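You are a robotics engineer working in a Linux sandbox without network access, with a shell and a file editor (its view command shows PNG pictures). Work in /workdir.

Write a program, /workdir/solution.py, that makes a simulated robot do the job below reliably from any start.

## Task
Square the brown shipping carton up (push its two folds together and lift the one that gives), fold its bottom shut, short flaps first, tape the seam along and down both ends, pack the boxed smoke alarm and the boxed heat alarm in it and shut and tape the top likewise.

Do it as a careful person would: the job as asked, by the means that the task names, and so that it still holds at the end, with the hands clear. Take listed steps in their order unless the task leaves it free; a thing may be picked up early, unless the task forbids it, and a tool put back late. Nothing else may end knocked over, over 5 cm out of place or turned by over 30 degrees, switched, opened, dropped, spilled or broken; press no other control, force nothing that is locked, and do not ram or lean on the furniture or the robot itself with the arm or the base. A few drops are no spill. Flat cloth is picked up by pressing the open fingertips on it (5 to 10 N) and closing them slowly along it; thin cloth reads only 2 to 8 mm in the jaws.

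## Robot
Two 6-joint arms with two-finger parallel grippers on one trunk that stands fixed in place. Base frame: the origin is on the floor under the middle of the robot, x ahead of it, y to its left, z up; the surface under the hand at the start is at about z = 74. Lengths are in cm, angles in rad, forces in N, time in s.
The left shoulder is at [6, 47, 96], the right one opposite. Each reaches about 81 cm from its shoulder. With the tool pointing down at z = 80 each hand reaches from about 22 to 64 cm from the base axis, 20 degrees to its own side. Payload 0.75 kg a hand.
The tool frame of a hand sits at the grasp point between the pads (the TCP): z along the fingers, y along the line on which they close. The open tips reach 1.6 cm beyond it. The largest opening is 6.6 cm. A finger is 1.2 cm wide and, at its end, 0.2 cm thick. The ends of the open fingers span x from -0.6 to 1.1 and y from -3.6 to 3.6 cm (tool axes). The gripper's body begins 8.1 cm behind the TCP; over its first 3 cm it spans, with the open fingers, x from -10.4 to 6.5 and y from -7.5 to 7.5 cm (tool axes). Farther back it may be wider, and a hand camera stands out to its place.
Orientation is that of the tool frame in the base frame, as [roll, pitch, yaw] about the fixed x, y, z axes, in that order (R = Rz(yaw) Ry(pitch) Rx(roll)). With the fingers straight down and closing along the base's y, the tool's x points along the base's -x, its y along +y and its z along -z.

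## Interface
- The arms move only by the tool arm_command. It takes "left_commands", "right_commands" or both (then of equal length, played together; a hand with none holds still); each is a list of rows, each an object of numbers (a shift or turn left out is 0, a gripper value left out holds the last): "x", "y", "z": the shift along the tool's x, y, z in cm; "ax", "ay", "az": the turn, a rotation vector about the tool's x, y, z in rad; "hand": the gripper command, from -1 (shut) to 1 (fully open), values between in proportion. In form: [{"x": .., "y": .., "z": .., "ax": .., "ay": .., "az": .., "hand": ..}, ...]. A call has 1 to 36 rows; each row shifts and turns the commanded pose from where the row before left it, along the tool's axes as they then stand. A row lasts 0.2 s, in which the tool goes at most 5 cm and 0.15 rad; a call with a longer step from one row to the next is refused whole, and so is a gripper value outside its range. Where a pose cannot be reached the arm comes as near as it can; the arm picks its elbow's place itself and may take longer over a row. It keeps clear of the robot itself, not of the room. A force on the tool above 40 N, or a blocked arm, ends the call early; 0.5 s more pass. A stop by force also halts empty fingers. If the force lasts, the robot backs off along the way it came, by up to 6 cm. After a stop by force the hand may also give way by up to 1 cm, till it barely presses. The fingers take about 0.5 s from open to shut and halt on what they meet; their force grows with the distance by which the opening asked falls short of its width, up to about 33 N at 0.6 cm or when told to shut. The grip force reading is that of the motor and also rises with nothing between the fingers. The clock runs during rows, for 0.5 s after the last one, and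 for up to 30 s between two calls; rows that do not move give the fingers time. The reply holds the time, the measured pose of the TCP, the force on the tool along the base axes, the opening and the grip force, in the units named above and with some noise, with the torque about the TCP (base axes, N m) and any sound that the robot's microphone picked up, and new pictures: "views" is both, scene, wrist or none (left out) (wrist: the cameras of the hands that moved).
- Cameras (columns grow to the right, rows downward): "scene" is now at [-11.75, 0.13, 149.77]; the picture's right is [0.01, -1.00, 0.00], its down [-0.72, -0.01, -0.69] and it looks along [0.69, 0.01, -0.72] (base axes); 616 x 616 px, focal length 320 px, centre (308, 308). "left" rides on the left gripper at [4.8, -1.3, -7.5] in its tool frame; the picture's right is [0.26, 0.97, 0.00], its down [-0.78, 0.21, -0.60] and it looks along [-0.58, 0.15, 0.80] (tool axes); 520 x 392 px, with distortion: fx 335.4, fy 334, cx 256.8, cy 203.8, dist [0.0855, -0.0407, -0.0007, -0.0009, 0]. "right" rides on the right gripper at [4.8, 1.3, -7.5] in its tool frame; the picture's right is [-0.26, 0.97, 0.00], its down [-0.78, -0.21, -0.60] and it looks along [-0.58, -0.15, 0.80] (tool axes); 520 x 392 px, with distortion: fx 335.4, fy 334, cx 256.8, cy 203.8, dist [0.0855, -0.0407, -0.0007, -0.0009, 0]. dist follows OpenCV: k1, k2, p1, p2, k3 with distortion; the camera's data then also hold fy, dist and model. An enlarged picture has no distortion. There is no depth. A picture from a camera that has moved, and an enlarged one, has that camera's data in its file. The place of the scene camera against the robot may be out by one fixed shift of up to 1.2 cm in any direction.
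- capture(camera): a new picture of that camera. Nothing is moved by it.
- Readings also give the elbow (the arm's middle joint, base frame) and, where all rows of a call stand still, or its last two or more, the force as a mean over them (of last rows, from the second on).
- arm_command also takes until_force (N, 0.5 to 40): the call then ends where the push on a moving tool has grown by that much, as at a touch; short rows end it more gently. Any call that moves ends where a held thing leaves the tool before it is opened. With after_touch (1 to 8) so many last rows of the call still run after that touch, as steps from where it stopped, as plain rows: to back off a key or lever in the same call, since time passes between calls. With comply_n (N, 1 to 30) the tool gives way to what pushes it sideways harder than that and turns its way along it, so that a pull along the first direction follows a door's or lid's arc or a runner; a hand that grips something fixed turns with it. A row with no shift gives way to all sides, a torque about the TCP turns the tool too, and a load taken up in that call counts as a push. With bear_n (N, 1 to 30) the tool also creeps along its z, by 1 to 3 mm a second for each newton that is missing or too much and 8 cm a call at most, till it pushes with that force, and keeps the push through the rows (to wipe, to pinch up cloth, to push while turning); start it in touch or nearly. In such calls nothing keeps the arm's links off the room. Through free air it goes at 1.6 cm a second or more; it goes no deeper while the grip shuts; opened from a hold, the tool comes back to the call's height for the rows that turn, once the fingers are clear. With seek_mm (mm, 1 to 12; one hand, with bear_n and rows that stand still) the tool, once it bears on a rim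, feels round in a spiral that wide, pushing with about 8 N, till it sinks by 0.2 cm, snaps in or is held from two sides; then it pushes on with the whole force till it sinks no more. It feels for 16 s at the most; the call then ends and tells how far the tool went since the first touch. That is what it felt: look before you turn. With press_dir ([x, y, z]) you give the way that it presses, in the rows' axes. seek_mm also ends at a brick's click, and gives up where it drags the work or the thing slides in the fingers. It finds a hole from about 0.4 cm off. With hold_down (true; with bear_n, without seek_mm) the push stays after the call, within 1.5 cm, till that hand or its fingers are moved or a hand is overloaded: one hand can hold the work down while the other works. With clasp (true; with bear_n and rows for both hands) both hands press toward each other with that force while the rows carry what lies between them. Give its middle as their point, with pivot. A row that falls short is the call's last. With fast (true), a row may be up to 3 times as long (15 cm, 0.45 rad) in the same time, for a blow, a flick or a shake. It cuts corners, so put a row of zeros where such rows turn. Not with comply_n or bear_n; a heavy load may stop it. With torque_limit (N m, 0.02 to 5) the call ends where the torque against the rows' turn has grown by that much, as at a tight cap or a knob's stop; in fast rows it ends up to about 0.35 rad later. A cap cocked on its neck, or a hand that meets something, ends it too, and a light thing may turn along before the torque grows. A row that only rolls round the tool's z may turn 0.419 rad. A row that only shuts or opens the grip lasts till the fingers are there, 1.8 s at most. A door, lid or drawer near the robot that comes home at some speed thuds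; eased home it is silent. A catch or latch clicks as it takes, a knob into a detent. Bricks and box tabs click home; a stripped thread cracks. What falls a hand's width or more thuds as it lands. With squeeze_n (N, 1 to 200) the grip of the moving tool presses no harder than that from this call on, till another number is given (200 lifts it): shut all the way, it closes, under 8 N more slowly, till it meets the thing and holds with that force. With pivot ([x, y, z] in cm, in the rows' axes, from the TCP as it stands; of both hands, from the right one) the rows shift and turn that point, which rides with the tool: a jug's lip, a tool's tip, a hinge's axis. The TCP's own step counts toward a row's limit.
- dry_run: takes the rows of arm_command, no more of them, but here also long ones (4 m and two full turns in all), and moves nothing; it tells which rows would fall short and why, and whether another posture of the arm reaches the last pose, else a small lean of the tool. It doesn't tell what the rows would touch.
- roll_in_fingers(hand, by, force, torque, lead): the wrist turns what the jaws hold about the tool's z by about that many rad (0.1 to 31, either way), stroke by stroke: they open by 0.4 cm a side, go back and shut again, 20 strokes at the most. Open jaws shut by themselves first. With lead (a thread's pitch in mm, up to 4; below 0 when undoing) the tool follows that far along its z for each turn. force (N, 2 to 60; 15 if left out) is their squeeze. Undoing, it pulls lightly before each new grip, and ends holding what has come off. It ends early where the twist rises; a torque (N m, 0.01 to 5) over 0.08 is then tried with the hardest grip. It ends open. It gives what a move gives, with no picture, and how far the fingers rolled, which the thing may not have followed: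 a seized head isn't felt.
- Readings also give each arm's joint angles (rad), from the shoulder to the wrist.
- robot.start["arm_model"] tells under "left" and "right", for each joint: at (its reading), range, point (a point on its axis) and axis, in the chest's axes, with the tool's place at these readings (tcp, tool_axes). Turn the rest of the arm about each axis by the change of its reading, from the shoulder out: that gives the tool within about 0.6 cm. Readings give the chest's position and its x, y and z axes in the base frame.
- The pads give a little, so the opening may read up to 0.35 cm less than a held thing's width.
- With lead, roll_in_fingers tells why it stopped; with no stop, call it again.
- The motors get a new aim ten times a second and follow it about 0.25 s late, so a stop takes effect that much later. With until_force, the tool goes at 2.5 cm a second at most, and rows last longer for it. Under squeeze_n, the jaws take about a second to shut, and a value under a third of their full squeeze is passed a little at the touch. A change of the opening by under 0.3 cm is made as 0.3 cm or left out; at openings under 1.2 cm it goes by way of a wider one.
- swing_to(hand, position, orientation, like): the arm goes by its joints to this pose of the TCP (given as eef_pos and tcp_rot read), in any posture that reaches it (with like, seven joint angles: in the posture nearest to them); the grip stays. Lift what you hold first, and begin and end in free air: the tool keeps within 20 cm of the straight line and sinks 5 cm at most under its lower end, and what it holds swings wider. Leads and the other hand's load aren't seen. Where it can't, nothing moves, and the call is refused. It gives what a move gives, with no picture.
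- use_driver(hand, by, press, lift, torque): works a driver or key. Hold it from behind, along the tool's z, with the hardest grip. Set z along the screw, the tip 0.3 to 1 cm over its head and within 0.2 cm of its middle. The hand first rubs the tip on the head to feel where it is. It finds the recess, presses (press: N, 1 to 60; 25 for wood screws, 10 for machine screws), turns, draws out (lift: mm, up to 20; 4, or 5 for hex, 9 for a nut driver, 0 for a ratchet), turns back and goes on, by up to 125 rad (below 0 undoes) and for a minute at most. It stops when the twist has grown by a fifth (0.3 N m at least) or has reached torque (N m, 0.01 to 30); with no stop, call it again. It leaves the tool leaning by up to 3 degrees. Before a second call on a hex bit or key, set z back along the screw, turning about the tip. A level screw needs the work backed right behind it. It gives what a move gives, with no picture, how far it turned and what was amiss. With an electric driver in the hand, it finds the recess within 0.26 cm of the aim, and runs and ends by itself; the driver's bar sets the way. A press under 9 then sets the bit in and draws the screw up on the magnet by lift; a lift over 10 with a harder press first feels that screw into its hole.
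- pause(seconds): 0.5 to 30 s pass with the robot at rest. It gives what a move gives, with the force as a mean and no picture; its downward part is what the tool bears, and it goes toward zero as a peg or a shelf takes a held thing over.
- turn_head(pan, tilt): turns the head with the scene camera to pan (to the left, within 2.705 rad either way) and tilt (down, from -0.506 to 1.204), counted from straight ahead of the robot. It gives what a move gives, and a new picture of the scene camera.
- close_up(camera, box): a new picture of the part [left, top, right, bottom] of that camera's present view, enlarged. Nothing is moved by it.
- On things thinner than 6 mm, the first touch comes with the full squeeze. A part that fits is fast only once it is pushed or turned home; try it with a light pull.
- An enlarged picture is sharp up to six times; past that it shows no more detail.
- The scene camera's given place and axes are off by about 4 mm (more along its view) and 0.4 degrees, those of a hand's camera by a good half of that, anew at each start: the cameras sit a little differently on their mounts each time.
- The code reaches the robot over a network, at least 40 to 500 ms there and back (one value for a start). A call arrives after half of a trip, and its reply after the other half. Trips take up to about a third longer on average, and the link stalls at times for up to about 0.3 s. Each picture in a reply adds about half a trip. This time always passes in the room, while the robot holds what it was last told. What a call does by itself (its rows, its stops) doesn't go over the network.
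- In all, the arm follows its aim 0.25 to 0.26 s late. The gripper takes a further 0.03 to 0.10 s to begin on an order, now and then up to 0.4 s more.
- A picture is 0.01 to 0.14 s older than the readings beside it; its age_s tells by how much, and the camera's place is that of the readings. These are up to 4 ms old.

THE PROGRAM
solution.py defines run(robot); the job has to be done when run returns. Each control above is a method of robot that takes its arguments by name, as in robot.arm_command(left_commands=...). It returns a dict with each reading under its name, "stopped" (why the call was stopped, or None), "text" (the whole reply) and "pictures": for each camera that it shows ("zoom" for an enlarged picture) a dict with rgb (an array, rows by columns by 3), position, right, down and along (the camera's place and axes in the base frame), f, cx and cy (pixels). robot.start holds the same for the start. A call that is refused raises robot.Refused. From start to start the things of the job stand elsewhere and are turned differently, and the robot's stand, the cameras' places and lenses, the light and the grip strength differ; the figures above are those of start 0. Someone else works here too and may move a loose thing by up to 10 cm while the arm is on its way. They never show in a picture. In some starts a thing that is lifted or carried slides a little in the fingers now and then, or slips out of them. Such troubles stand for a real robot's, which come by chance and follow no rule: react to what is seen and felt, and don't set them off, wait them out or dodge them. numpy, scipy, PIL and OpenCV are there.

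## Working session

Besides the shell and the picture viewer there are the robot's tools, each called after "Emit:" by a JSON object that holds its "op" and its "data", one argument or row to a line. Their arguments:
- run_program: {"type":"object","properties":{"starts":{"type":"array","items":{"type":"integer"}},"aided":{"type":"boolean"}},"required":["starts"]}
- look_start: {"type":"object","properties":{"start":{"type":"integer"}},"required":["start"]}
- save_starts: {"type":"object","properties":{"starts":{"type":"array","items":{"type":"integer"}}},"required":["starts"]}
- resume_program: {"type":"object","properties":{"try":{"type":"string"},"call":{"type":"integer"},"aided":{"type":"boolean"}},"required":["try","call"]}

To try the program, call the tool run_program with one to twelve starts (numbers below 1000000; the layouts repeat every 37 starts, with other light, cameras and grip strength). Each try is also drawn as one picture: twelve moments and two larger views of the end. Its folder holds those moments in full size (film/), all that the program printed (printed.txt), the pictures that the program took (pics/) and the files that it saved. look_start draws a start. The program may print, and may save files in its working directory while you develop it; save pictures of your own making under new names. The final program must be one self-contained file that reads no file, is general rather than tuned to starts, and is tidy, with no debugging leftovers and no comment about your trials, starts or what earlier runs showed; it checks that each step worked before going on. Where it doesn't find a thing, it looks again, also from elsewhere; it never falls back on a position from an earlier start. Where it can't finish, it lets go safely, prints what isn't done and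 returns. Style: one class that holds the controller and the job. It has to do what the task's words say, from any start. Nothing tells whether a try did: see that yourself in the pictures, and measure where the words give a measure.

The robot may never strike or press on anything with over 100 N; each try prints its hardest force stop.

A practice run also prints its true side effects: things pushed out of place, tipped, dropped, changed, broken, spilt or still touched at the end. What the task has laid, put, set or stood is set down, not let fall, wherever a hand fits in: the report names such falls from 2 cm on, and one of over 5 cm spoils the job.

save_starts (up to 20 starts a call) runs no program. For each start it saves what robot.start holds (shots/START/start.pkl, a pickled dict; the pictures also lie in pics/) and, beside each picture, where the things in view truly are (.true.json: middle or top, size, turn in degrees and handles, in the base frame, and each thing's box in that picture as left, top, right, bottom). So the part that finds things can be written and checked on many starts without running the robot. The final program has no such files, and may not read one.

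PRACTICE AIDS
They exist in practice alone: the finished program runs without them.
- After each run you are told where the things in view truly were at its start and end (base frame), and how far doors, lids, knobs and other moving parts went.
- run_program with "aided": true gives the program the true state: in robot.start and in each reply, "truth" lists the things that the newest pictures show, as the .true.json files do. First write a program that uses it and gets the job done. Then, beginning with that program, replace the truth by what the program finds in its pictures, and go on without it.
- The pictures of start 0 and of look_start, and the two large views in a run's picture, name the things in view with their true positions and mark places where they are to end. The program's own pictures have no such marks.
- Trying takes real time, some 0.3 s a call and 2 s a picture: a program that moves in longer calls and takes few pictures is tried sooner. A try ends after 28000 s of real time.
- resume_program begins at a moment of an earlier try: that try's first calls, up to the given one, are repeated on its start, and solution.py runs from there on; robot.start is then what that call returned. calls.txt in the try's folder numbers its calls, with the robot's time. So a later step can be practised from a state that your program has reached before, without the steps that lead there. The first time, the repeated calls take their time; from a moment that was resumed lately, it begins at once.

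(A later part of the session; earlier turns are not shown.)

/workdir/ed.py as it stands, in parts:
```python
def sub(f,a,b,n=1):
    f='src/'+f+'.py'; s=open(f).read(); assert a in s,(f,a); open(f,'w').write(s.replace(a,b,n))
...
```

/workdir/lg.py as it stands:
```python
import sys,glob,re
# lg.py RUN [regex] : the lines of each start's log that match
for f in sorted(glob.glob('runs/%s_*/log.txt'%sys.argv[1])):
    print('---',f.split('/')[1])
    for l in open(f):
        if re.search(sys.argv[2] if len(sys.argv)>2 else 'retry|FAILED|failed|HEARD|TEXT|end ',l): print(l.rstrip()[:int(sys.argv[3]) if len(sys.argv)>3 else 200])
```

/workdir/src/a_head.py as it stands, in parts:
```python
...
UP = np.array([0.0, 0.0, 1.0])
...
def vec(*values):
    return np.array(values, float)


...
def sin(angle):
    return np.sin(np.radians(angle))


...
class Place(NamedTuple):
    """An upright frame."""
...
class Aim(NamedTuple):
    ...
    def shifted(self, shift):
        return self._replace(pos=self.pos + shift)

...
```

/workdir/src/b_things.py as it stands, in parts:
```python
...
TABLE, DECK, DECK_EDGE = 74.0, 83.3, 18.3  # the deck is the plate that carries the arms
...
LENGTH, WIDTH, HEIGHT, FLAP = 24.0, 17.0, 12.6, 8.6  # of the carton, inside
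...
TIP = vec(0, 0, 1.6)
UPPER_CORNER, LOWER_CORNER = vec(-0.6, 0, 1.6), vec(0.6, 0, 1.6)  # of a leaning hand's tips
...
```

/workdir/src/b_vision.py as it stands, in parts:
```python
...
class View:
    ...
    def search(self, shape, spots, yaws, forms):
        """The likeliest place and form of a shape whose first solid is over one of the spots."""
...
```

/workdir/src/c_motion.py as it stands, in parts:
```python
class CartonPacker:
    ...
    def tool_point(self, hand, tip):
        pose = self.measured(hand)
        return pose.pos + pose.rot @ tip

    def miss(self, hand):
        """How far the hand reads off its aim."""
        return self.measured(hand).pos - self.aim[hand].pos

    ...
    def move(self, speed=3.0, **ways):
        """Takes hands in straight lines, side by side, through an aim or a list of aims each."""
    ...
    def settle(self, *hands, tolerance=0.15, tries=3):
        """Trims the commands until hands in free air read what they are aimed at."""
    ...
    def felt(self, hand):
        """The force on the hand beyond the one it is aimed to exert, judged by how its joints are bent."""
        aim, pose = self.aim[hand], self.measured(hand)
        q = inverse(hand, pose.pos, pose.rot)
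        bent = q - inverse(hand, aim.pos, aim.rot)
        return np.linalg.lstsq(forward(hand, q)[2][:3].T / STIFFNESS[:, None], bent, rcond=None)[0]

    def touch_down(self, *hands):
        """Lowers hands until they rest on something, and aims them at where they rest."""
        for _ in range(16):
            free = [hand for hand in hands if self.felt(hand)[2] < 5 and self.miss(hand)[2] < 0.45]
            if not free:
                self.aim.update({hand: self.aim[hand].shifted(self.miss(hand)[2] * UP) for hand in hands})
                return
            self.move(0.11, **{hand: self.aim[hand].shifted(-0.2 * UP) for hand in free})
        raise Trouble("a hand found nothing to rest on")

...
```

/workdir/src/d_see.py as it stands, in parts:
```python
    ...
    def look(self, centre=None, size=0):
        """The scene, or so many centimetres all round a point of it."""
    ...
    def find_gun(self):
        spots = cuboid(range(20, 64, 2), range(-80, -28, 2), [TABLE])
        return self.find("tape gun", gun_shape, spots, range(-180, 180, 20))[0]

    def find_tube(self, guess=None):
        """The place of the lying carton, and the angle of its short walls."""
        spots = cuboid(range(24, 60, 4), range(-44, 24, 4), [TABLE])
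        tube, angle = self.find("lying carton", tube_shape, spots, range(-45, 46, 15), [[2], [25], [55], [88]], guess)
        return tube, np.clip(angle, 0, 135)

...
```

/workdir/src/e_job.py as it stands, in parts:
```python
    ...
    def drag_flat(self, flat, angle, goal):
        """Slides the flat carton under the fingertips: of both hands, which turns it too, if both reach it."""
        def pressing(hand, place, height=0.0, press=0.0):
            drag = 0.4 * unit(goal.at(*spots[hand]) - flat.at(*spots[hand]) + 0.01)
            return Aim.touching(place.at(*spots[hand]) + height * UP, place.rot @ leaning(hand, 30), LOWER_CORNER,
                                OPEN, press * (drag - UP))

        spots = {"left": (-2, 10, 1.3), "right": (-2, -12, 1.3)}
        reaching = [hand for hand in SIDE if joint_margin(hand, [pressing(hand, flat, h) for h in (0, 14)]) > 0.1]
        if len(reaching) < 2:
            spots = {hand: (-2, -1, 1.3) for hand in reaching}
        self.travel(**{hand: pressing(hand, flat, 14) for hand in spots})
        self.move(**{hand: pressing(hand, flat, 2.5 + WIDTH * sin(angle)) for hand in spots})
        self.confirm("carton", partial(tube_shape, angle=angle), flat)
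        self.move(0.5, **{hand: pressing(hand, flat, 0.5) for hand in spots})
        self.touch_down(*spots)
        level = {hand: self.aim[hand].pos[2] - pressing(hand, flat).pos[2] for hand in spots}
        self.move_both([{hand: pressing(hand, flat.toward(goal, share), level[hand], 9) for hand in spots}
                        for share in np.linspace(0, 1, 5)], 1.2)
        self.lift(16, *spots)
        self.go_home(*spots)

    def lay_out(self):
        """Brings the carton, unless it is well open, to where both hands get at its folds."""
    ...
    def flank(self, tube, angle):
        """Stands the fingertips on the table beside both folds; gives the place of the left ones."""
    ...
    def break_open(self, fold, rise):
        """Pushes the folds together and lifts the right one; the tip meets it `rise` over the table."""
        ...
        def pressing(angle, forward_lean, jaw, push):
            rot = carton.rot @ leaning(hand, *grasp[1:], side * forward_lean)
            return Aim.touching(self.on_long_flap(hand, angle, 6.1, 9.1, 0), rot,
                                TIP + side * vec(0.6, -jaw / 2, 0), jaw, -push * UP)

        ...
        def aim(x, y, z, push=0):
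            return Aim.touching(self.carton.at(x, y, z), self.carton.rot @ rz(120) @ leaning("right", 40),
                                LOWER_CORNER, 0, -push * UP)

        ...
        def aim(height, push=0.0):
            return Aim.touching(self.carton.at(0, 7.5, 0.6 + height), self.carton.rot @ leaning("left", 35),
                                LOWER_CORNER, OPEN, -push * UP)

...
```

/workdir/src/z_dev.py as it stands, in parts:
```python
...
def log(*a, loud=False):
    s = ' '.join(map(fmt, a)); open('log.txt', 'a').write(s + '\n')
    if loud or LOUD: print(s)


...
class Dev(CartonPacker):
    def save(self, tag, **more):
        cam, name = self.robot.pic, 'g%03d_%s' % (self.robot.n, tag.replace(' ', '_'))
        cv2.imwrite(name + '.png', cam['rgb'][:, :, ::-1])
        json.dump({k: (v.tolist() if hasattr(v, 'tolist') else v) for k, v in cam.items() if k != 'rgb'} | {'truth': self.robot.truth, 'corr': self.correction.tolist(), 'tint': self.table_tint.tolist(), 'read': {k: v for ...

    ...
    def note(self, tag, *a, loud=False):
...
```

```bash
cd /workdir && cat build.py ed.py && cat > x.py <<'EOF'
def custom(job):
    orig = job.touch_down
    def td(*hands):
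        for h in hands: log('before', h, job.tool_point(h, LOWER_CORNER), job.miss(h), job.felt(h), job.reply[h + '_force'], loud=True)
        orig(*hands)
        for h in hands: log('after', h, job.tool_point(h, LOWER_CORNER), job.miss(h), job.felt(h), job.reply[h + '_force'], loud=True)
    job.touch_down = td
    ol = job.lift
    def lift(height, *hands):
        for h in hands: log('end', h, job.tool_point(h, LOWER_CORNER), job.miss(h), job.felt(h), job.reply[h + '_force'], loud=True)
        job.note('x dragged', loud=True)
        ol(height, *hands)
    job.lift = lift
    goal = Place(vec(38, max(-12, job.find_gun().origin[1] + 37.5), TABLE), 0)
    tube, angle = job.find_tube()
    job.drag_flat(tube, angle, goal)
    job.find_tube()
EOF
python3 build.py cp=102_start11:83 notes=x x=x.py
```

```text
import sys,glob,re
# build.py final | build.py [first last] [cp=run:call] [truth=0] [notes=a,b] [x=file]
parts=''.join(open(f).read() for f in sorted(glob.glob('src/[a-f]_*.py')))
a=sys.argv[1:]
if a==['final']:
    parts=re.sub(r'\n *self\.(note|checkpoint)\(.*','',parts)
    open('solution.py','w').write(parts.rstrip()+'\n'); sys.exit()
o=dict(x.split('=') for x in a if '=' in x); n=[int(x) for x in a if '=' not in x]
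cfg=''
if n: cfg+='FIRST,LAST=%d,%d\n'%tuple(n)
if 'cp' in o:
    r,c=o['cp'].split(':'); f=glob.glob('runs/%s*/cp_%03d_*'%(r,int(c)))[0]; print(f); cfg+='STATE=%r\n'%open(f).read()
if 'loud' in o: cfg+='LOUD=True\n'
if 'notes' in o: cfg+='NOTES=%r\n'%[x for x in o['notes'].split(',') if x]
open('solution.py','w').write(parts+open('src/z_dev.py').read().replace('#CONFIG',cfg)+(open(o['x']).read() if 'x' in o else ''))
def sub(f,a,b,n=1):
    f='src/'+f+'.py'; s=open(f).read(); assert a in s,(f,a); open(f,'w').write(s.replace(a,b,n))
def between(f,a,b,new):
    f='src/'+f+'.py'; s=open(f).read(); i=s.index(a); j=s.index(b,i+1) if b else len(s); open(f,'w').write(s[:i]+new+s[j:])
runs/102_start11/cp_083_2_squaring_the_carton_up.b64
```

Emit:
{"op": "resume_program", "data": {
  "try": "102_start11",
  "call": 83,
  "aided": true
}}

```text
start 11: the program ran to its end; ended at 140 s after 14 calls; force stops 0; side effects: sh smoke is still touched; sh heat is still touched; picture: runs/103_start11/film.png
truly, at the start (base frame, cm): boxed smoke alarm middle [34.7, 11.5, 79.2], turned 169.0 degrees; brown shipping carton inside top [30.7, -11.9, 82.8], turned -80.0 degrees; boxed heat alarm middle [53.6, 9.1, 79.2], turned 33.0 degrees; brown shipping carton back wall middle [39.2, -27.7, 75.2], turned to 178.0 degrees (shut 90.0, open 0.0); brown shipping carton back bottom flap middle [28.7, -29.5, 75.2], turned to 0.0 degrees (shut 90.0, open 0.0); brown shipping carton back top flap middle [49.7, -25.9, 75.2], turned to 0.0 degrees (shut 90.0, open 0.0); brown shipping carton front bottom flap middle [25.9, -12.7, 74.2], turned to 0.0 degrees (shut 90.0, open 0.0); brown shipping carton left wall middle [35.7, -7.5, 74.9], turned to 2.0 degrees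 (shut 90.0, open 0.0); brown shipping carton left bottom flap middle [25.6, -9.2, 74.9], turned to 0.0 degrees (shut 90.0, open 0.0); brown shipping carton front top flap middle [46.8, -9.1, 74.2], turned to 0.0 degrees (shut 90.0, open 0.0); brown shipping carton left top flap middle [45.8, -5.7, 74.9], turned to 0.0 degrees (shut 90.0, open 0.0); red tape gun middle [47.4, -53.8, 76.9], turned 5.0 degrees
truly, at the end (base frame, cm): brown shipping carton middle [36.3, -10.9, 74.2], turned -80.0 degrees; boxed smoke alarm middle [-2.1, -0.7, 88.5], turned -89.0 degrees; brown shipping carton inside top [30.7, -11.9, 82.8], turned -80.0 degrees; boxed heat alarm middle [9.3, -0.7, 88.5], turned -89.0 degrees; brown shipping carton back bottom flap middle [28.7, -29.5, 75.2], turned to 0.0 degrees (shut 90.0, open 0.0); brown shipping carton back wall middle [39.2, -27.7, 75.2], turned to 178.0 degrees (shut 90.0, open 0.0); red tape gun middle [47.4, -53.8, 76.9], turned 5.0 degrees; brown shipping carton back top flap middle [49.7, -25.9, 75.2], turned to 0.0 degrees (shut 90.0, open 0.0)
truly, parts that move: brown shipping carton back wall turns from 90 (shut) to 0 (open) degrees: 178 at the start, 178 to 178 on the way, 178 at the end; brown shipping carton back bottom flap turns from 90 (shut) to 0 (open) degrees: 0 at the start, 0 to 0 on the way, 0 at the end; brown shipping carton back top flap turns from 90 (shut) to 0 (open) degrees: 0 at the start, 0 to 0 on the way, 0 at the end; brown shipping carton front bottom flap turns from 90 (shut) to 0 (open) degrees: 0 at the start, 0 to 0 on the way, 0 at the end; brown shipping carton left wall turns from 90 (shut) to 0 (open) degrees: 2 at the start, 2 to 2 on the way, 2 at the end; brown shipping carton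 left bottom flap turns from 90 (shut) to 0 (open) degrees: 0 at the start, 0 to 0 on the way, 0 at the end; brown shipping carton front top flap turns from 90 (shut) to 0 (open) degrees: 0 at the start, 0 to 0 on the way, 0 at the end; brown shipping carton left top flap turns from 90 (shut) to 0 (open) degrees: 0 at the start, 0 to 0 on the way, 0 at the end
before left [ 34.3  -10.36  76.61] [ 0.24 -0.41  0.8 ] [ 0.16 -0.23  2.95] [-5.5, 9.2, 4.6]
before right [ 37.63 -31.38  76.2 ] [-0.02  0.27  0.4 ] [-4.44 -0.73  8.77] [-1.3, -1.1, 3.7]
after left [ 34.3  -10.36  76.61] [ 0.24 -0.41  0.  ] [  7.75 -15.82  -8.62] [-5.5, 9.2, 4.6]
after right [ 37.63 -31.38  76.2 ] [-0.02  0.27  0.  ] [ 2.23  2.96 -2.81] [-1.3, -1.1, 3.7]
end left [37.07 -1.12 76.11] [ 1.06  0.85 -0.49] [ 1.63  3.01 -3.9 ] [8.6, -11.1, -7.6]
end right [ 35.49 -23.66  76.08] [-0.49  0.35 -0.11] [-6.02 -1.48  0.13] [7.6, 2.9, -6.7]
93 x dragged  |  [35.7 -7.5 74.9] [ 39.2 -27.7  75.2] wall 2 B 0 - 0 0 T 0 - 0 0
```

```bash
cd /workdir && grep -h "calibrated" runs/102_start*/log.txt | cut -c1-220; python3 lg.py 102 "q pushed" 100; cat > x.py <<'EOF'
def custom(job):
    orig = job.touch_down
    def show(tag, hands):
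        for h in hands: log(tag, h, job.tool_point(h, LOWER_CORNER), job.miss(h), job.felt(h), job.reply[h + '_force'], loud=True)
    def td(*hands):
        show('before', hands)
        job.move(0.5, **{h: job.aim[h].shifted(1.5 * UP) for h in hands}); show('up', hands)
        job.settle(*hands); show('settled', hands)
        for i in range(8):
            job.move(0.11, **{h: job.aim[h].shifted(-0.35 * UP) for h in hands}); show('down', hands)
        job.note('x down', loud=True)
        orig(*hands)
        show('after', hands)
    job.touch_down = td
    ol = job.lift
    def lift(height, *hands):
        show('end', hands)
        job.note('x dragged', loud=True)
        ol(height, *hands)
    job.lift = lift
    goal = Place(vec(38, max(-12, job.find_gun().origin[1] + 37.5), TABLE), 0)
    tube, angle = job.find_tube()
    job.drag_flat(tube, angle, goal)
    job.find_tube()
EOF
python3 build.py cp=102_start11:83 notes=x x=x.py
```

```text
25 calibrated 20 [ 0.53 -0.21 -0.42 -0.13  0.17  0.06] [-0.85  0.18 -0.08  2.91 -0.44 -0.  ] [ 1.05  0.29 -0.15 -1.38 -1.6  -0.  ] 0.08  
25 calibrated 20 [-0.94  0.89  0.31  0.43  0.   -0.77] [-1.53  0.06  0.08  3.   -1.21  0.  ] [ 0.26 -0.03 -0.12 -1.54  1.81 -0.  ] 0.07  
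25 calibrated 20 [ 0.01 -0.08 -0.64  0.01 -0.14 -0.44] [-0.99  0.1   0.14  1.49 -0.9   0.  ] [-1.27 -0.23 -0.34  2.3   2.16  0.  ] 0.06  
25 calibrated 20 [ 0.64 -1.04 -1.09  0.03  0.07  0.15] [ 0.72  0.14  0.02 -1.01  1.88  0.  ] [ 0.58  0.16  0.18 -0.39 -0.57  0.  ] 0.05  
25 calibrated 20 [ 0.36  0.16 -0.93 -0.01  0.05 -0.32] [ 0.62 -0.02 -0.12 -2.29 -0.26  0.  ] [-0.54 -0.09  0.31  0.73 -0.25  0.  ] 0.06  
25 calibrated 20 [ 0.02  0.07 -0.28  0.09  0.15  0.01] [ 0.11 -0.17 -0.15 -0.74 -0.87  0.  ] [ 0.34 -0.09 -0.18 -1.94  0.57 -0.  ] 0.05  
25 calibrated 20 [ 0.42  0.03 -0.34 -0.14 -0.04 -0.59] [-1.25  0.21  0.26  3.04 -2.22  0.  ] [-1.78 -0.28 -0.51  5.16  0.27 -0.  ] 0.08  
25 calibrated 18 [ 0.92 -0.48 -0.47 -0.    0.4   0.47] [ 1.45 -0.1  -0.22 -3.41 -1.51 -0.  ] [-0.13  0.1   0.08  0.67 -3.66 -0.  ] 0.05  
--- 102_start1
98 q pushed 0.68 0.08 0.70 1.14
--- 102_start10
100 q pushed 0.66 0.15 0.65 1.03
--- 102_start11
--- 102_start13
102 q pushed 1.01 -0.01 0.99 1.00
147 q pushed 0.61 0.01 0.63 0.87
--- 102_start14
116 q pushed 0.60 0.02 0.58 0.82
148 q pushed 0.61 -0.01 0.59 0.74
--- 102_start16
99 q pushed 0.75 0.23 0.73 1.18
--- 102_start6
101 q pushed 0.43 0.30 0.44 1.28
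132 q pushed 0.45 0.28 0.45 1.20
--- 102_start9
116 q pushed 0.69 0.04 0.66 0.95
runs/102_start11/cp_083_2_squaring_the_carton_up.b64
```

Emit:
{"op": "resume_program", "data": {
  "try": "102_start11",
  "call": 83,
  "aided": true
}}

```text
start 11: the program ran to its end; ended at 155 s after 26 calls; force stops 0; side effects: sh smoke is still touched; sh heat is still touched; picture: runs/104_start11/film.png
truly, at the start (base frame, cm): boxed smoke alarm middle [34.7, 11.5, 79.2], turned 169.0 degrees; brown shipping carton inside top [30.7, -11.9, 82.8], turned -80.0 degrees; boxed heat alarm middle [53.6, 9.1, 79.2], turned 33.0 degrees; brown shipping carton back wall middle [39.2, -27.7, 75.2], turned to 178.0 degrees (shut 90.0, open 0.0); brown shipping carton back bottom flap middle [28.7, -29.5, 75.2], turned to 0.0 degrees (shut 90.0, open 0.0); brown shipping carton back top flap middle [49.7, -25.9, 75.2], turned to 0.0 degrees (shut 90.0, open 0.0); brown shipping carton front bottom flap middle [25.9, -12.7, 74.2], turned to 0.0 degrees (shut 90.0, open 0.0); brown shipping carton left wall middle [35.7, -7.5, 74.9], turned to 2.0 degrees (shut 90.0, open 0.0); brown shipping carton left bottom flap middle [25.6, -9.2, 74.9], turned to 0.0 degrees (shut 90.0, open 0.0); brown shipping carton front top flap middle [46.8, -9.1, 74.2], turned to 0.0 degrees (shut 90.0, open 0.0); brown shipping carton left top flap middle [45.8, -5.7, 74.9], turned to 0.0 degrees (shut 90.0, open 0.0); red tape gun middle [47.4, -53.8, 76.9], turned 5.0 degrees
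truly, at the end (base frame, cm): brown shipping carton middle [38.5, -3.2, 74.2], turned -90.0 degrees; boxed smoke alarm middle [-2.1, -0.7, 88.5], turned -89.0 degrees; brown shipping carton inside top [32.8, -3.2, 82.8], turned -90.0 degrees; boxed heat alarm middle [9.3, -0.7, 88.5], turned -89.0 degrees; brown shipping carton right wall middle [38.5, -23.8, 74.5], turned to 2.0 degrees (shut 90.0, open 0.0); brown shipping carton back bottom flap middle [27.9, -20.2, 75.2], turned to 0.0 degrees (shut 90.0, open 0.0); red tape gun middle [47.4, -53.8, 76.9], turned 5.0 degrees; brown shipping carton back wall middle [38.5, -20.2, 75.2], turned to 178.0 degrees (shut 90.0, open 0.0); brown shipping carton right top flap middle [48.8, -23.7, 74.5], turned to 0.0 degrees (shut 90.0, open 0.0)
truly, parts that move: brown shipping carton back wall turns from 90 (shut) to 0 (open) degrees: 178 at the start, 178 to 178 on the way, 178 at the end; brown shipping carton back bottom flap turns from 90 (shut) to 0 (open) degrees: 0 at the start, 0 to 0 on the way, 0 at the end; brown shipping carton back top flap turns from 90 (shut) to 0 (open) degrees: 0 at the start, 0 to 0 on the way, 0 at the end; brown shipping carton front bottom flap turns from 90 (shut) to 0 (open) degrees: 0 at the start, 0 to 0.1 on the way, 0.1 at the end; brown shipping carton left wall turns from 90 (shut) to 0 (open) degrees: 2 at the start, 2 to 2 on the way, 2 at the end; brown shipping carton left bottom flap turns from 90 (shut) to 0 (open) degrees: 0 at the start, 0 to 0 on the way, 0 at the end; brown shipping carton front top flap turns from 90 (shut) to 0 (open) degrees: 0 at the start, 0 to 0 on the way, 0 at the end; brown shipping carton left top flap turns from 90 (shut) to 0 (open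) degrees: 0 at the start, 0 to 0 on the way, 0 at the end
[ 34.32 -10.46  76.71] [ 0.21 -0.48  0.91] [ 0.13 -0.4   3.52] [-3.5, 5.8, 4.3]
before right [ 37.79 -31.39  76.24] [0.16 0.28 0.44] [-2.    0.27  7.92] [0.7, 0.5, 3.6]
up left [ 34.41 -10.34  78.45] [ 0.29 -0.37  1.15] [-2.56  5.61  7.28] [6.9, -11.3, -6.6]
up right [ 37.59 -31.36  77.53] [-0.02  0.3   0.23] [-1.98  0.54  5.19] [1.5, 0.9, -8.2]
settled left [34.03 -9.96 77.28] [-0.06 -0.   -0.02] [ 0.37 -1.03 -0.55] [-0.2, 0.2, 2.9]
settled right [ 37.7  -31.8   77.33] [ 0.08 -0.12  0.03] [-1.41 -1.37  0.16] [-2.2, 0.0, 3.4]
down left [33.96 -9.86 76.56] [-0.13  0.09 -0.39] [ 0.91 -2.23 -3.36] [-2.3, 3.6, 4.6]
down right [ 37.92 -31.75  77.1 ] [ 0.29 -0.07  0.15] [2.23 0.27 0.69] [2.1, 0.5, 4.0]
down left [33.87 -9.96 76.16] [-0.22 -0.   -0.44] [ 2.61 -6.23 -5.2 ] [1.1, -0.7, 3.8]
down right [ 37.96 -31.81  76.77] [ 0.32 -0.13  0.17] [2.48 0.12 0.55] [1.5, 0.1, 4.5]
down left [33.88 -9.97 75.96] [-0.21 -0.02 -0.28] [ 1.26 -3.43 -3.05] [0.0, 0.8, 4.5]
down right [ 37.84 -31.84  76.33] [ 0.21 -0.16  0.08] [ 1.65 -0.28 -0.23] [-1.4, -0.4, 3.5]
down left [33.82 -9.86 75.48] [-0.27  0.09 -0.41] [ 0.15 -1.13 -2.58] [-2.7, 6.1, 3.2]
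down right [ 37.78 -31.81  76.01] [ 0.15 -0.14  0.11] [-0.38 -1.21  2.07] [-3.5, -1.6, 4.9]
down left [33.79 -9.88 75.08] [-0.29  0.06 -0.47] [ 0.14 -1.2  -3.03] [-6.5, 11.5, 5.5]
down right [ 37.74 -31.83  75.67] [ 0.11 -0.15  0.12] [-0.4  -1.27  2.56] [-2.7, -0.3, 4.6]
down left [ 33.86 -10.13  75.18] [-0.23 -0.17 -0.02] [ 1.23 -3.76 -1.98] [-6.6, 10.5, 6.9]
down right [ 37.93 -31.85  75.47] [ 0.3  -0.18  0.27] [-1.25 -2.23  5.66] [-6.0, -3.1, 10.5]
down left [ 33.85 -10.27  75.25] [-0.24 -0.3   0.4 ] [-1.01  0.65  2.49] [-8.2, 15.1, 10.4]
down right [ 38.05 -31.88  75.36] [ 0.41 -0.21  0.51] [-3.94 -4.05 11.72] [-9.9, -2.7, 14.2]
down left [ 33.98 -10.64  75.48] [-0.11 -0.65  0.98] [-0.9   0.28  4.69] [-8.6, 16.2, 13.3]
down right [ 38.18 -31.9   75.22] [ 0.54 -0.24  0.72] [-5.89 -5.66 17.52] [-6.3, -5.6, 19.1]
103 x down  |  [35.6 -7.6 75.4] [ 39.5 -27.8  75. ] wall 2 B 0 - 0 0 T 0 - 0 0
after left [ 33.98 -10.64  75.48] [-0.11 -0.65  0.  ] [  8.47 -19.28 -10.01] [-8.6, 16.2, 13.3]
after right [ 38.18 -31.9   75.22] [ 0.54 -0.24  0.  ] [ 6.41  0.81 -3.69] [-6.3, -5.6, 19.1]
end left [36.41 -1.4  75.07] [ 0.43  0.6  -0.4 ] [ 2.74 -1.63 -2.68] [7.3, -10.4, -0.3]
end right [ 36.51 -24.11  75.53] [ 0.48 -0.1   0.31] [-1.05 -2.21  3.3 ] [4.5, -2.6, 5.3]
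105 x dragged  |  [38.5  0.3 74.9] [ 38.5 -20.2  75.2] wall 2 B 0 0 0 0 T 0 - 0 0
```

```bash
cd /workdir && for s in 13 6 14; do echo "-- $s"; sed -n '/2 squaring/,/3 standing/p' runs/102_start$s/log.txt | cut -c1-150; done
```

```text
-- 13
== 69 t=106 2 squaring the carton up
71 seen tape gun (42.3 -43.4 74.0|6) 0.91  ERR -0.08 0.38 1.1
73 seen lying carton (43.9 -14.9 74.0|20) 0.95 -5.37  ERR 0.23 0.05 -0.2 |  wall - B - - - 0 T - - - -
76 still (43.9 -14.9 74.0|20) (44.0 -15.0 74.0|20) 755.20 755.56 0.74  
87 seen lying carton (38.7 -6.1 74.0|0) 0.94 -0.24  ERR 0.27 0.03 0.3 |  wall - B - 0 - - T - - - -
93 still (38.7 -6.1 74.0|0) (38.7 -6.1 74.0|0) 983.93 983.93 0.94  
99 q approach -0.14  
100 q approach -0.00  
102 q pushed 1.01 -0.01 0.99 1.00  
104 swung [  3.45 -36.08  14.84]  
107 seen lying carton (40.1 -3.7 74.0|3) 0.94 -4.91  ERR 0.10 0.04 -0.1 |  [39.4  8.3 74.9] [ 40.3 -12.2  75.2] wall 2 B 0 - 0 0 T 0 - 0 0
108 retry square_up the carton did not open  |  [39.4  8.3 74.9] [ 40.3 -12.2  75.2] wall 2 B 0 - 0 0 T 0 - 0 0
118 seen tape gun (42.3 -43.4 74.0|6) 0.91  ERR -0.14 0.42 0.6
120 seen lying carton (40.4 -3.9 74.0|2) 0.94 -2.93  ERR 0.22 0.07 0.5 |  wall - B - - - - T - - - -
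123 still (40.4 -3.9 74.0|2) (40.4 -3.9 74.0|1) 728.16 728.55 0.70  
134 seen lying carton (38.4 -5.7 74.0|-0) 0.94 -6.40  ERR 0.23 0.06 0.6 |  wall - B - - - - T - - - -
138 still (38.4 -5.7 74.0|-0) (38.4 -5.7 74.0|-0) 983.32 983.72 0.94  
145 q approach 0.05  
147 q pushed 0.61 0.01 0.63 0.87  
149 swung [  0.57 -32.71  14.61]  
152 seen lying carton (39.1 -4.8 74.0|1) 0.93 6.60  ERR 1.00 -0.00 1.6 |  [38.4  7.4 76.4] [ 38.1 -12.9  78.2] wall 12 B 0 0 0 0 T 0 - 0 0
155 bend 60 [0.08 0.28 0.3 ] [ 0.01 -0.16  0.61]  
157 bend 85 [-0.02  0.2   0.32] [0.08 0.24 0.94]  
  TEXT 158 stopped in row 3 (right hand): the held thing left the tool; the commanded pose is now the measured one
159 bend open [-0.13  0.69  1.04] [ 0.29 -0.02  0.97]  
160 bend pressed [-0.23  0.5   0.05] [ 0.32 -0.04  0.99]  
162 bend alone [-0.27  0.4  -0.16]  
163 bent [0.06 0.17 0.59]  
168 seen lying carton (38.9 -3.4 74.0|1) 0.80 84.25  ERR 0.33 -0.03 -0.2 |  [38.3 16.4 82.8] [38.5  3.4 91.5] wall 84 B 0 0 - 0 T 0 - - -
== 168 t=270 3 standing the carton bottom up
-- 6
== 69 t=128 2 squaring the carton up
71 seen tape gun (42.2 -53.3 74.0|5) 0.92  ERR -0.19 0.53 -0.0
73 seen lying carton (38.2 -18.0 74.0|9) 0.95 -1.36  ERR 0.52 0.22 0.7 |  wall - B - - - 0 T - - - 0
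76 still (38.2 -18.0 74.0|9) (38.4 -17.9 74.0|8) 753.17 755.02 0.72  
87 seen lying carton (38.6 -12.0 74.0|-2) 0.96 -2.44  ERR 0.66 0.15 -0.7 |  wall - B - 0 - 0 T - - - -
92 still (38.6 -12.0 74.0|-2) (38.6 -12.0 74.0|-2) 1000.42 1000.48 0.96  
99 q approach 0.03  
101 q pushed 0.43 0.30 0.44 1.28  
103 swung [  0.4  -32.9   14.89]  
106 seen lying carton (37.8 -10.1 74.0|-2) 0.95 5.45  ERR 0.99 0.16 0.7 |  [37.5  1.8 76. ] [ 36.3 -18.6  77.4] wall 10 B 0 0 0 0 T 0 - -0 0
107 retry square_up the carton did not open  |  [37.5  1.8 76. ] [ 36.3 -18.6  77.4] wall 10 B 0 0 0 0 T 0 - -0 0
117 seen tape gun (42.3 -53.3 74.0|6) 0.92  ERR -0.14 0.54 0.5
119 seen lying carton (37.8 -10.1 74.0|-2) 0.95 5.51  ERR 0.93 0.15 0.7 |  wall - B - 0 - 0 T - - - 0
124 still (37.8 -10.1 74.0|-2) (37.7 -10.1 74.0|-2) 1037.51 1038.04 0.95  
130 q approach -0.05  
132 q pushed 0.45 0.28 0.45 1.20  
134 swung [  0.58 -32.7   14.88]  
137 seen lying carton (37.7 -9.0 74.0|-2) 0.95 8.50  ERR 1.11 0.24 1.1 |  [37.2  3.  76.4] [ 36.2 -17.3  78.3] wall 13 B 0 -0 0 0 T 0 - 0 0
140 bend 60 [ 0.42 -0.02  0.49] [ 0.49 -0.    0.46]  
  TEXT 142 stopped in row 8 (right hand): the held thing left the tool; the commanded pose is now the measured one
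143 bend 85 [0.08 0.56 0.96] [0.5  0.41 0.98]  
144 bend open [0.09 0.52 0.96] [ 0.46 -0.06  1.03]  
145 bend pressed [-0.21  0.32 -0.02] [ 0.47 -0.09  1.06]  
147 bend alone [-0.24  0.34 -0.12]  
148 bent [0.39 0.08 0.54]  
153 seen lying carton (36.7 -7.6 74.0|-3) 0.91 85.71  ERR 0.71 0.87 0.5 |  wall 88 B 0 -0 - - T - -0 - -
== 153 t=304 3 standing the carton bottom up
-- 14
== 72 t=129 2 squaring the carton up
74 seen tape gun (47.0 -63.5 74.0|6) 0.91  
76 seen lying carton (43.7 -31.2 74.0|-24) 0.95 -3.51  ERR 0.27 -0.26 -0.2 |  wall - B - -0 0 0 T - - - 0
79 still (43.7 -31.2 74.0|-24) (43.5 -31.2 74.0|-23) 820.56 822.04 0.80  
88 seen lying carton (39.1 -12.6 74.0|-9) 0.94 -4.11  ERR 0.14 -0.23 0.3 |  wall - B - -0 - 0 T - - - 0
91 still (39.1 -12.6 74.0|-9) (39.3 -12.7 74.0|-10) 731.55 734.20 0.70  
103 seen lying carton (38.1 -11.7 74.0|1) 0.95 -1.73  ERR 0.05 -0.09 1.4 |  wall - B - 0 - 0 T - - - -
107 still (38.1 -11.7 74.0|1) (38.2 -11.7 74.0|2) 991.15 991.33 0.95  
114 q approach -0.03  
116 q pushed 0.60 0.02 0.58 0.82  
118 swung [  0.4  -32.9   14.54]  
121 seen lying carton (38.3 -10.1 74.0|0) 0.94 5.97  ERR 0.84 -0.17 1.2 |  [37.7  2.3 76. ] [ 37.5 -18.1  77.5] wall 10 B 0 -0 0 0 T 0 - 0 0
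122 retry square_up the carton did not open  |  [37.7  2.3 76. ] [ 37.5 -18.1  77.5] wall 10 B 0 -0 0 0 T 0 - 0 0
132 seen tape gun (47.0 -63.5 74.0|5) 0.92  
134 seen lying carton (38.4 -10.2 74.0|0) 0.94 5.59  ERR 0.77 -0.24 0.3 |  wall - B - -0 - 0 T - - - 0
138 still (38.4 -10.2 74.0|0) (38.3 -10.2 74.0|0) 1026.89 1027.46 0.94  
145 q approach 0.23  
146 q approach -0.06  
148 q pushed 0.61 -0.01 0.59 0.74  
150 swung [  0.62 -32.69  14.75]  
153 seen lying carton (38.4 -9.6 74.0|1) 0.93 8.30  ERR 0.86 -0.23 0.7 |  [37.6  2.8 76.5] [ 37.4 -17.5  78.4] wall 13 B 0 -0 0 0 T 0 - 0 0
156 bend 60 [ 0.59 -0.35  0.65] [1.09 0.78 0.62]  
  TEXT 158 stopped in row 10 (right hand): the held thing left the tool; the commanded pose is now the measured one
159 bend 85 [-0.07  0.7   1.06] [0.86 0.67 1.06]  
160 bend open [-0.    0.64  1.  ] [ 0.49 -0.39  1.09]  
161 bend pressed [-0.35  0.34 -0.25] [ 0.46 -0.44  1.12]  
163 bend alone [-0.4   0.35 -0.34]  
164 bent [0.42 0.27 0.71]  
169 seen lying carton (37.5 -6.8 74.0|1) 0.82 81.36  ERR 0.26 0.49 1.4 |  wall 83 B 0 -0 - 0 T 0 -0 - -
== 169 t=331 3 standing the carton bottom up
```

```bash
cd /workdir && cat > /tmp/e.py <<'EOF'
import sys; sys.path.insert(0,'/workdir')
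from ed import *
sub('e_job','''        self.move(**{hand: pressing(hand, flat, 2.5 + WIDTH * sin(angle)) for hand in spots})
''','''        self.move(**{hand: pressing(hand, flat, 2.5 + WIDTH * sin(angle)) for hand in spots})
        self.settle(*spots)
''')
sub('e_job','''level = {hand: self.aim[hand].pos[2] - pressing(hand, flat).pos[2] for hand in spots}''','''level = {hand: min(self.aim[hand].pos[2] - pressing(hand, flat).pos[2], 0.1) for hand in spots}''')
sub('c_motion','''            free = [hand for hand in hands if self.felt(hand)[2] < 5 and self.miss(hand)[2] < 0.45]
''','''            free = [hand for hand in hands if self.felt(hand)[2] < 5 and self.miss(hand)[2] < 0.45]
            self.note("q down", *[np.r_[self.tool_point(hand, TIP), self.miss(hand)[1:], self.felt(hand)[2], self.reply[hand + "_force"][2]] for hand in hands])
''')
EOF
python3 /tmp/e.py; cat > x.py <<'EOF'
def custom(job):
    tube, angle = job.lay_out()
    fold = job.flank(tube, angle)
    job.note('x flanked', fold)
    job.look(fold.origin, 6); job.save('zoom')
    job.break_open(fold, next(job.rises))
    job.lift(12, "right")
    tube, angle = job.find_tube((tube, angle + 8))
EOF
python3 build.py cp=102_start13:69 notes=x x=x.py loud=1
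```

```text
runs/102_start13/cp_069_2_squaring_the_carton_up.b64
```

Emit:
{"op": "resume_program", "data": {
  "try": "102_start13",
  "call": 69,
  "aided": true
}}

```text
start 13: the program ran to its end; ended at 164 s after 41 calls; force stops 0; side effects: sh smoke is still touched; sh heat is still touched; picture: runs/105_start13/film.png
truly, at the start (base frame, cm): boxed smoke alarm middle [39.9, 18.9, 79.2], turned -73.0 degrees; brown shipping carton inside top [35.4, -8.9, 82.8], turned -70.0 degrees; boxed heat alarm middle [56.1, 23.4, 79.2], turned 140.0 degrees; brown shipping carton left bottom flap middle [29.9, -7.1, 74.9], turned to 0.0 degrees (shut 90.0, open 0.0); brown shipping carton front bottom flap middle [30.8, -10.6, 74.2], turned to 0.0 degrees (shut 90.0, open 0.0); brown shipping carton left wall middle [39.6, -3.7, 74.9], turned to 2.0 degrees (shut 90.0, open 0.0); brown shipping carton back bottom flap middle [36.5, -26.6, 75.2], turned to 0.0 degrees (shut 90.0, open 0.0); brown shipping carton back wall middle [46.5, -23.0, 75.2], turned to 178.0 degrees (shut 90.0, open 0.0); brown shipping carton left top flap middle [49.2, -0.3, 74.9], turned to 0.0 degrees (shut 90.0, open 0.0); brown shipping carton front top flap middle [50.8, -3.4, 74.2], turned to 0.0 degrees (shut 90.0, open 0.0); brown shipping carton back top flap middle [56.5, -19.4, 75.2], turned to 0.0 degrees (shut 90.0, open 0.0); red tape gun middle [42.4, -43.8, 76.9], turned 5.0 degrees
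truly, at the end (base frame, cm): brown shipping carton middle [37.8, 2.2, 74.2], turned -90.0 degrees; boxed smoke alarm middle [-1.6, 0.7, 88.5], turned 90.0 degrees; brown shipping carton inside top [32.1, 2.2, 82.8], turned -90.0 degrees; boxed heat alarm middle [9.4, 0.2, 88.5], turned 91.0 degrees; brown shipping carton left wall middle [37.8, 5.7, 74.9], turned to 2.0 degrees (shut 90.0, open 0.0); brown shipping carton left top flap middle [48.0, 5.8, 74.9], turned to 0.0 degrees (shut 90.0, open 0.0); brown shipping carton left bottom flap middle [27.5, 5.7, 74.9], turned to 0.0 degrees (shut 90.0, open 0.0); brown shipping carton front top flap middle [48.4, 2.2, 74.2], turned to 0.0 degrees (shut 90.0, open 0.0); brown shipping carton front bottom flap middle [27.1, 2.2, 74.2], turned to 0.1 degrees (shut 90.0, open 0.0); red tape gun middle [42.4, -43.8, 76.9], turned 5.0 degrees; brown shipping carton back wall middle [37.8, -14.8, 75.2], turned to 178.0 degrees (shut 90.0, open 0.0); brown shipping carton back bottom flap middle [27.2, -14.8, 75.2], turned to 0.0 degrees (shut 90.0, open 0.0); brown shipping carton back top flap middle [48.5, -14.7, 75.2], turned to 0.0 degrees (shut 90.0, open 0.0); orange dust cap middle [38.5, -65.5, 75.0], turned -90.0 degrees; alarm cover middle [51.0, -65.5, 76.4], turned -65.0 degrees; small circuit board middle [27.5, -67.9, 76.1], turned -90.0 degrees
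truly, parts that move: brown shipping carton left bottom flap turns from 90 (shut) to 0 (open) degrees: 0 at the start, 0 to 0 on the way, 0 at the end; brown shipping carton front bottom flap turns from 90 (shut) to 0 (open) degrees: 0 at the start, 0 to 0.1 on the way, 0.1 at the end; brown shipping carton left wall turns from 90 (shut) to 0 (open) degrees: 2 at the start, 2 to 2 on the way, 2 at the end; brown shipping carton back bottom flap turns from 90 (shut) to 0 (open) degrees: 0 at the start, 0 to 0 on the way, 0 at the end; brown shipping carton back wall turns from 90 (shut) to 0 (open) degrees: 178 at the start, 178 to 178 on the way, 178 at the end; brown shipping carton left top flap turns from 90 (shut) to 0 (open) degrees: 0 at the start, 0 to 0 on the way, 0 at the end; brown shipping carton front top flap turns from 90 (shut) to 0 (open) degrees: 0 at the start, 0 to 0 on the way, 0 at the end; brown shipping carton back top flap turns from 90 (shut) to 0 (open) degrees: 0 at the start, 0 to 0 on the way, 0 at the end
71 seen tape gun (42.3 -43.4 74.0|5) 0.91  ERR -0.14 0.44 0.1
73 seen lying carton (43.9 -14.9 74.0|20) 0.95 -6.40  ERR 0.27 0.04 -0.1 |  wall - B - - - 0 T - - - -
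79 still (43.9 -14.9 74.0|20) (44.0 -15.0 74.0|20) 772.83 772.88 0.76  
80 q down [38.88 -6.48 76.11  0.17  0.01  2.19  4.1 ] [ 46.13 -26.4   76.11  -0.04   0.01  -0.45   4.  ]  
81 q down [38.91 -6.56 76.01  0.1   0.11  2.02  4.  ] [ 46.14 -26.41  75.84  -0.05  -0.06  -1.58   4.7 ]  
82 q down [38.9  -6.55 75.83  0.11  0.13  2.91  4.4 ] [ 46.16 -26.39  75.66  -0.03  -0.04  -1.42   5.6 ]  
83 q down [38.95 -6.6  75.75  0.06  0.25  3.45  6.1 ] [ 46.21 -26.4   75.67  -0.04   0.17   2.08   7.1 ]  
84 q down [39.04 -6.83 75.89 -0.15  0.58  3.59  8.2 ] [ 46.26 -26.43  75.57  -0.07   0.27   4.06   9.9 ]  
85 q down [39.06 -6.84 75.89 -0.16  0.57  3.15  9.8 ] [ 46.32 -26.45  75.53  -0.1    0.43   6.75  12.2 ]  
90 seen lying carton (38.3 -5.7 74.0|-1) 0.94 -2.98  ERR 0.17 0.01 0.2 |  wall - B - - - - T - - - -
96 still (38.3 -5.7 74.0|-1) (38.3 -5.7 74.0|-1) 984.73 984.88 0.94  
96 q down [38.53 15.92 75.1  -0.21  0.07  0.45 -6.  ] [ 37.84 -28.73  75.07  -0.     0.04   3.49   3.7 ]  
97 q down [38.44 16.11 74.9  -0.04  0.07  4.33  3.1 ] [ 37.79 -28.86  74.8   -0.14  -0.03   3.59   4.1 ]  
98 q down [38.36 16.17 74.59  0.02 -0.03  3.33  4.6 ] [ 37.77 -28.86  74.58  -0.14  -0.05   3.59   3.8 ]  
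99 q down [38.37 16.18 74.41  0.03 -0.01  3.7   4.7 ] [ 37.8  -28.85  74.45  -0.13   0.03   6.26   4.4 ]  
100 q down [38.36 16.18 74.34  0.04  0.11  7.05  8.  ] [ 37.83 -28.84  74.45  -0.12   0.03   5.65   4.7 ]  
101 x flanked (38.6 15.6 74.0|-1)  |  [38.3  6.3 74.9] [ 38.  -14.2  75.2] wall 2 B 0 - 0 0 T 0 - 0 0
103 q approach 0.07  
105 q pushed 0.61 0.18 0.63 1.32  
107 swung [ -0.05 -32.1   14.78]  
110 seen lying carton (37.8 -6.2 74.0|1) 0.94 -1.15  ERR 0.01 0.08 1.4 |  [37.8  5.7 74.9] [ 37.8 -14.8  75.2] wall 2 B 0 - 0 0 T 0 - 0 0
```

```bash
cd /workdir && grep -h "seen lying carton" runs/09[5-9]*/log.txt runs/10[0-5]*/log.txt | python3 -c "
import sys,re
R=[]
for l in sys.stdin:
    m=re.search(r'\) ([\d.]+) (-?[\d.]+) .*ERR (\S+) (\S+) (\S+).*wall (\S+)',l)
    if m: R.append((m.group(6),float(m.group(2)),float(m.group(3)),float(m.group(4))))
print('flat/unknown fits max', sorted([r[1] for r in R if r[0] in '-2' and r[1]<5])[-8:])
print(sorted([(int(r[0]),r[1],r[2]) for r in R if r[0] not in '-2']))
"
```

```text
flat/unknown fits max [0.08, 0.19, 0.53, 0.57, 0.68, 1.16, 1.7, 2.32]
[(10, 5.45, 0.99), (10, 5.97, 0.84), (10, 7.06, 0.57), (12, 6.6, 1.0), (12, 7.95, 1.37), (12, 8.16, 1.75), (12, 8.69, 1.63), (12, 8.74, 1.31), (12, 9.0, 1.18), (12, 9.31, 0.35), (12, 9.32, 1.06), (12, 10.5, 0.11), (12, 10.6, 0.22), (12, 10.9, 0.4), (13, 8.3, 0.86), (13, 8.5, 1.11), (13, 10.36, 0.55), (13, 10.91, 0.41), (13, 12.08, 0.32), (13, 12.65, 0.31), (83, 81.36, 0.26), (83, 82.76, 2.03), (84, 84.25, 0.33), (86, 85.93, 0.34), (87, 86.03, 0.99), (87, 86.2, 0.03), (87, 86.6, 1.65), (87, 86.65, 0.56), (87, 86.84, 0.37), (87, 86.96, 1.4), (87, 86.97, 0.52), (87, 87.11, 1.73), (88, 85.69, -0.01), (88, 85.71, 0.71), (88, 86.9, 0.83), (88, 87.41, 0.33), (88, 87.56, 0.88), (88, 87.61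, 0.29)]
```

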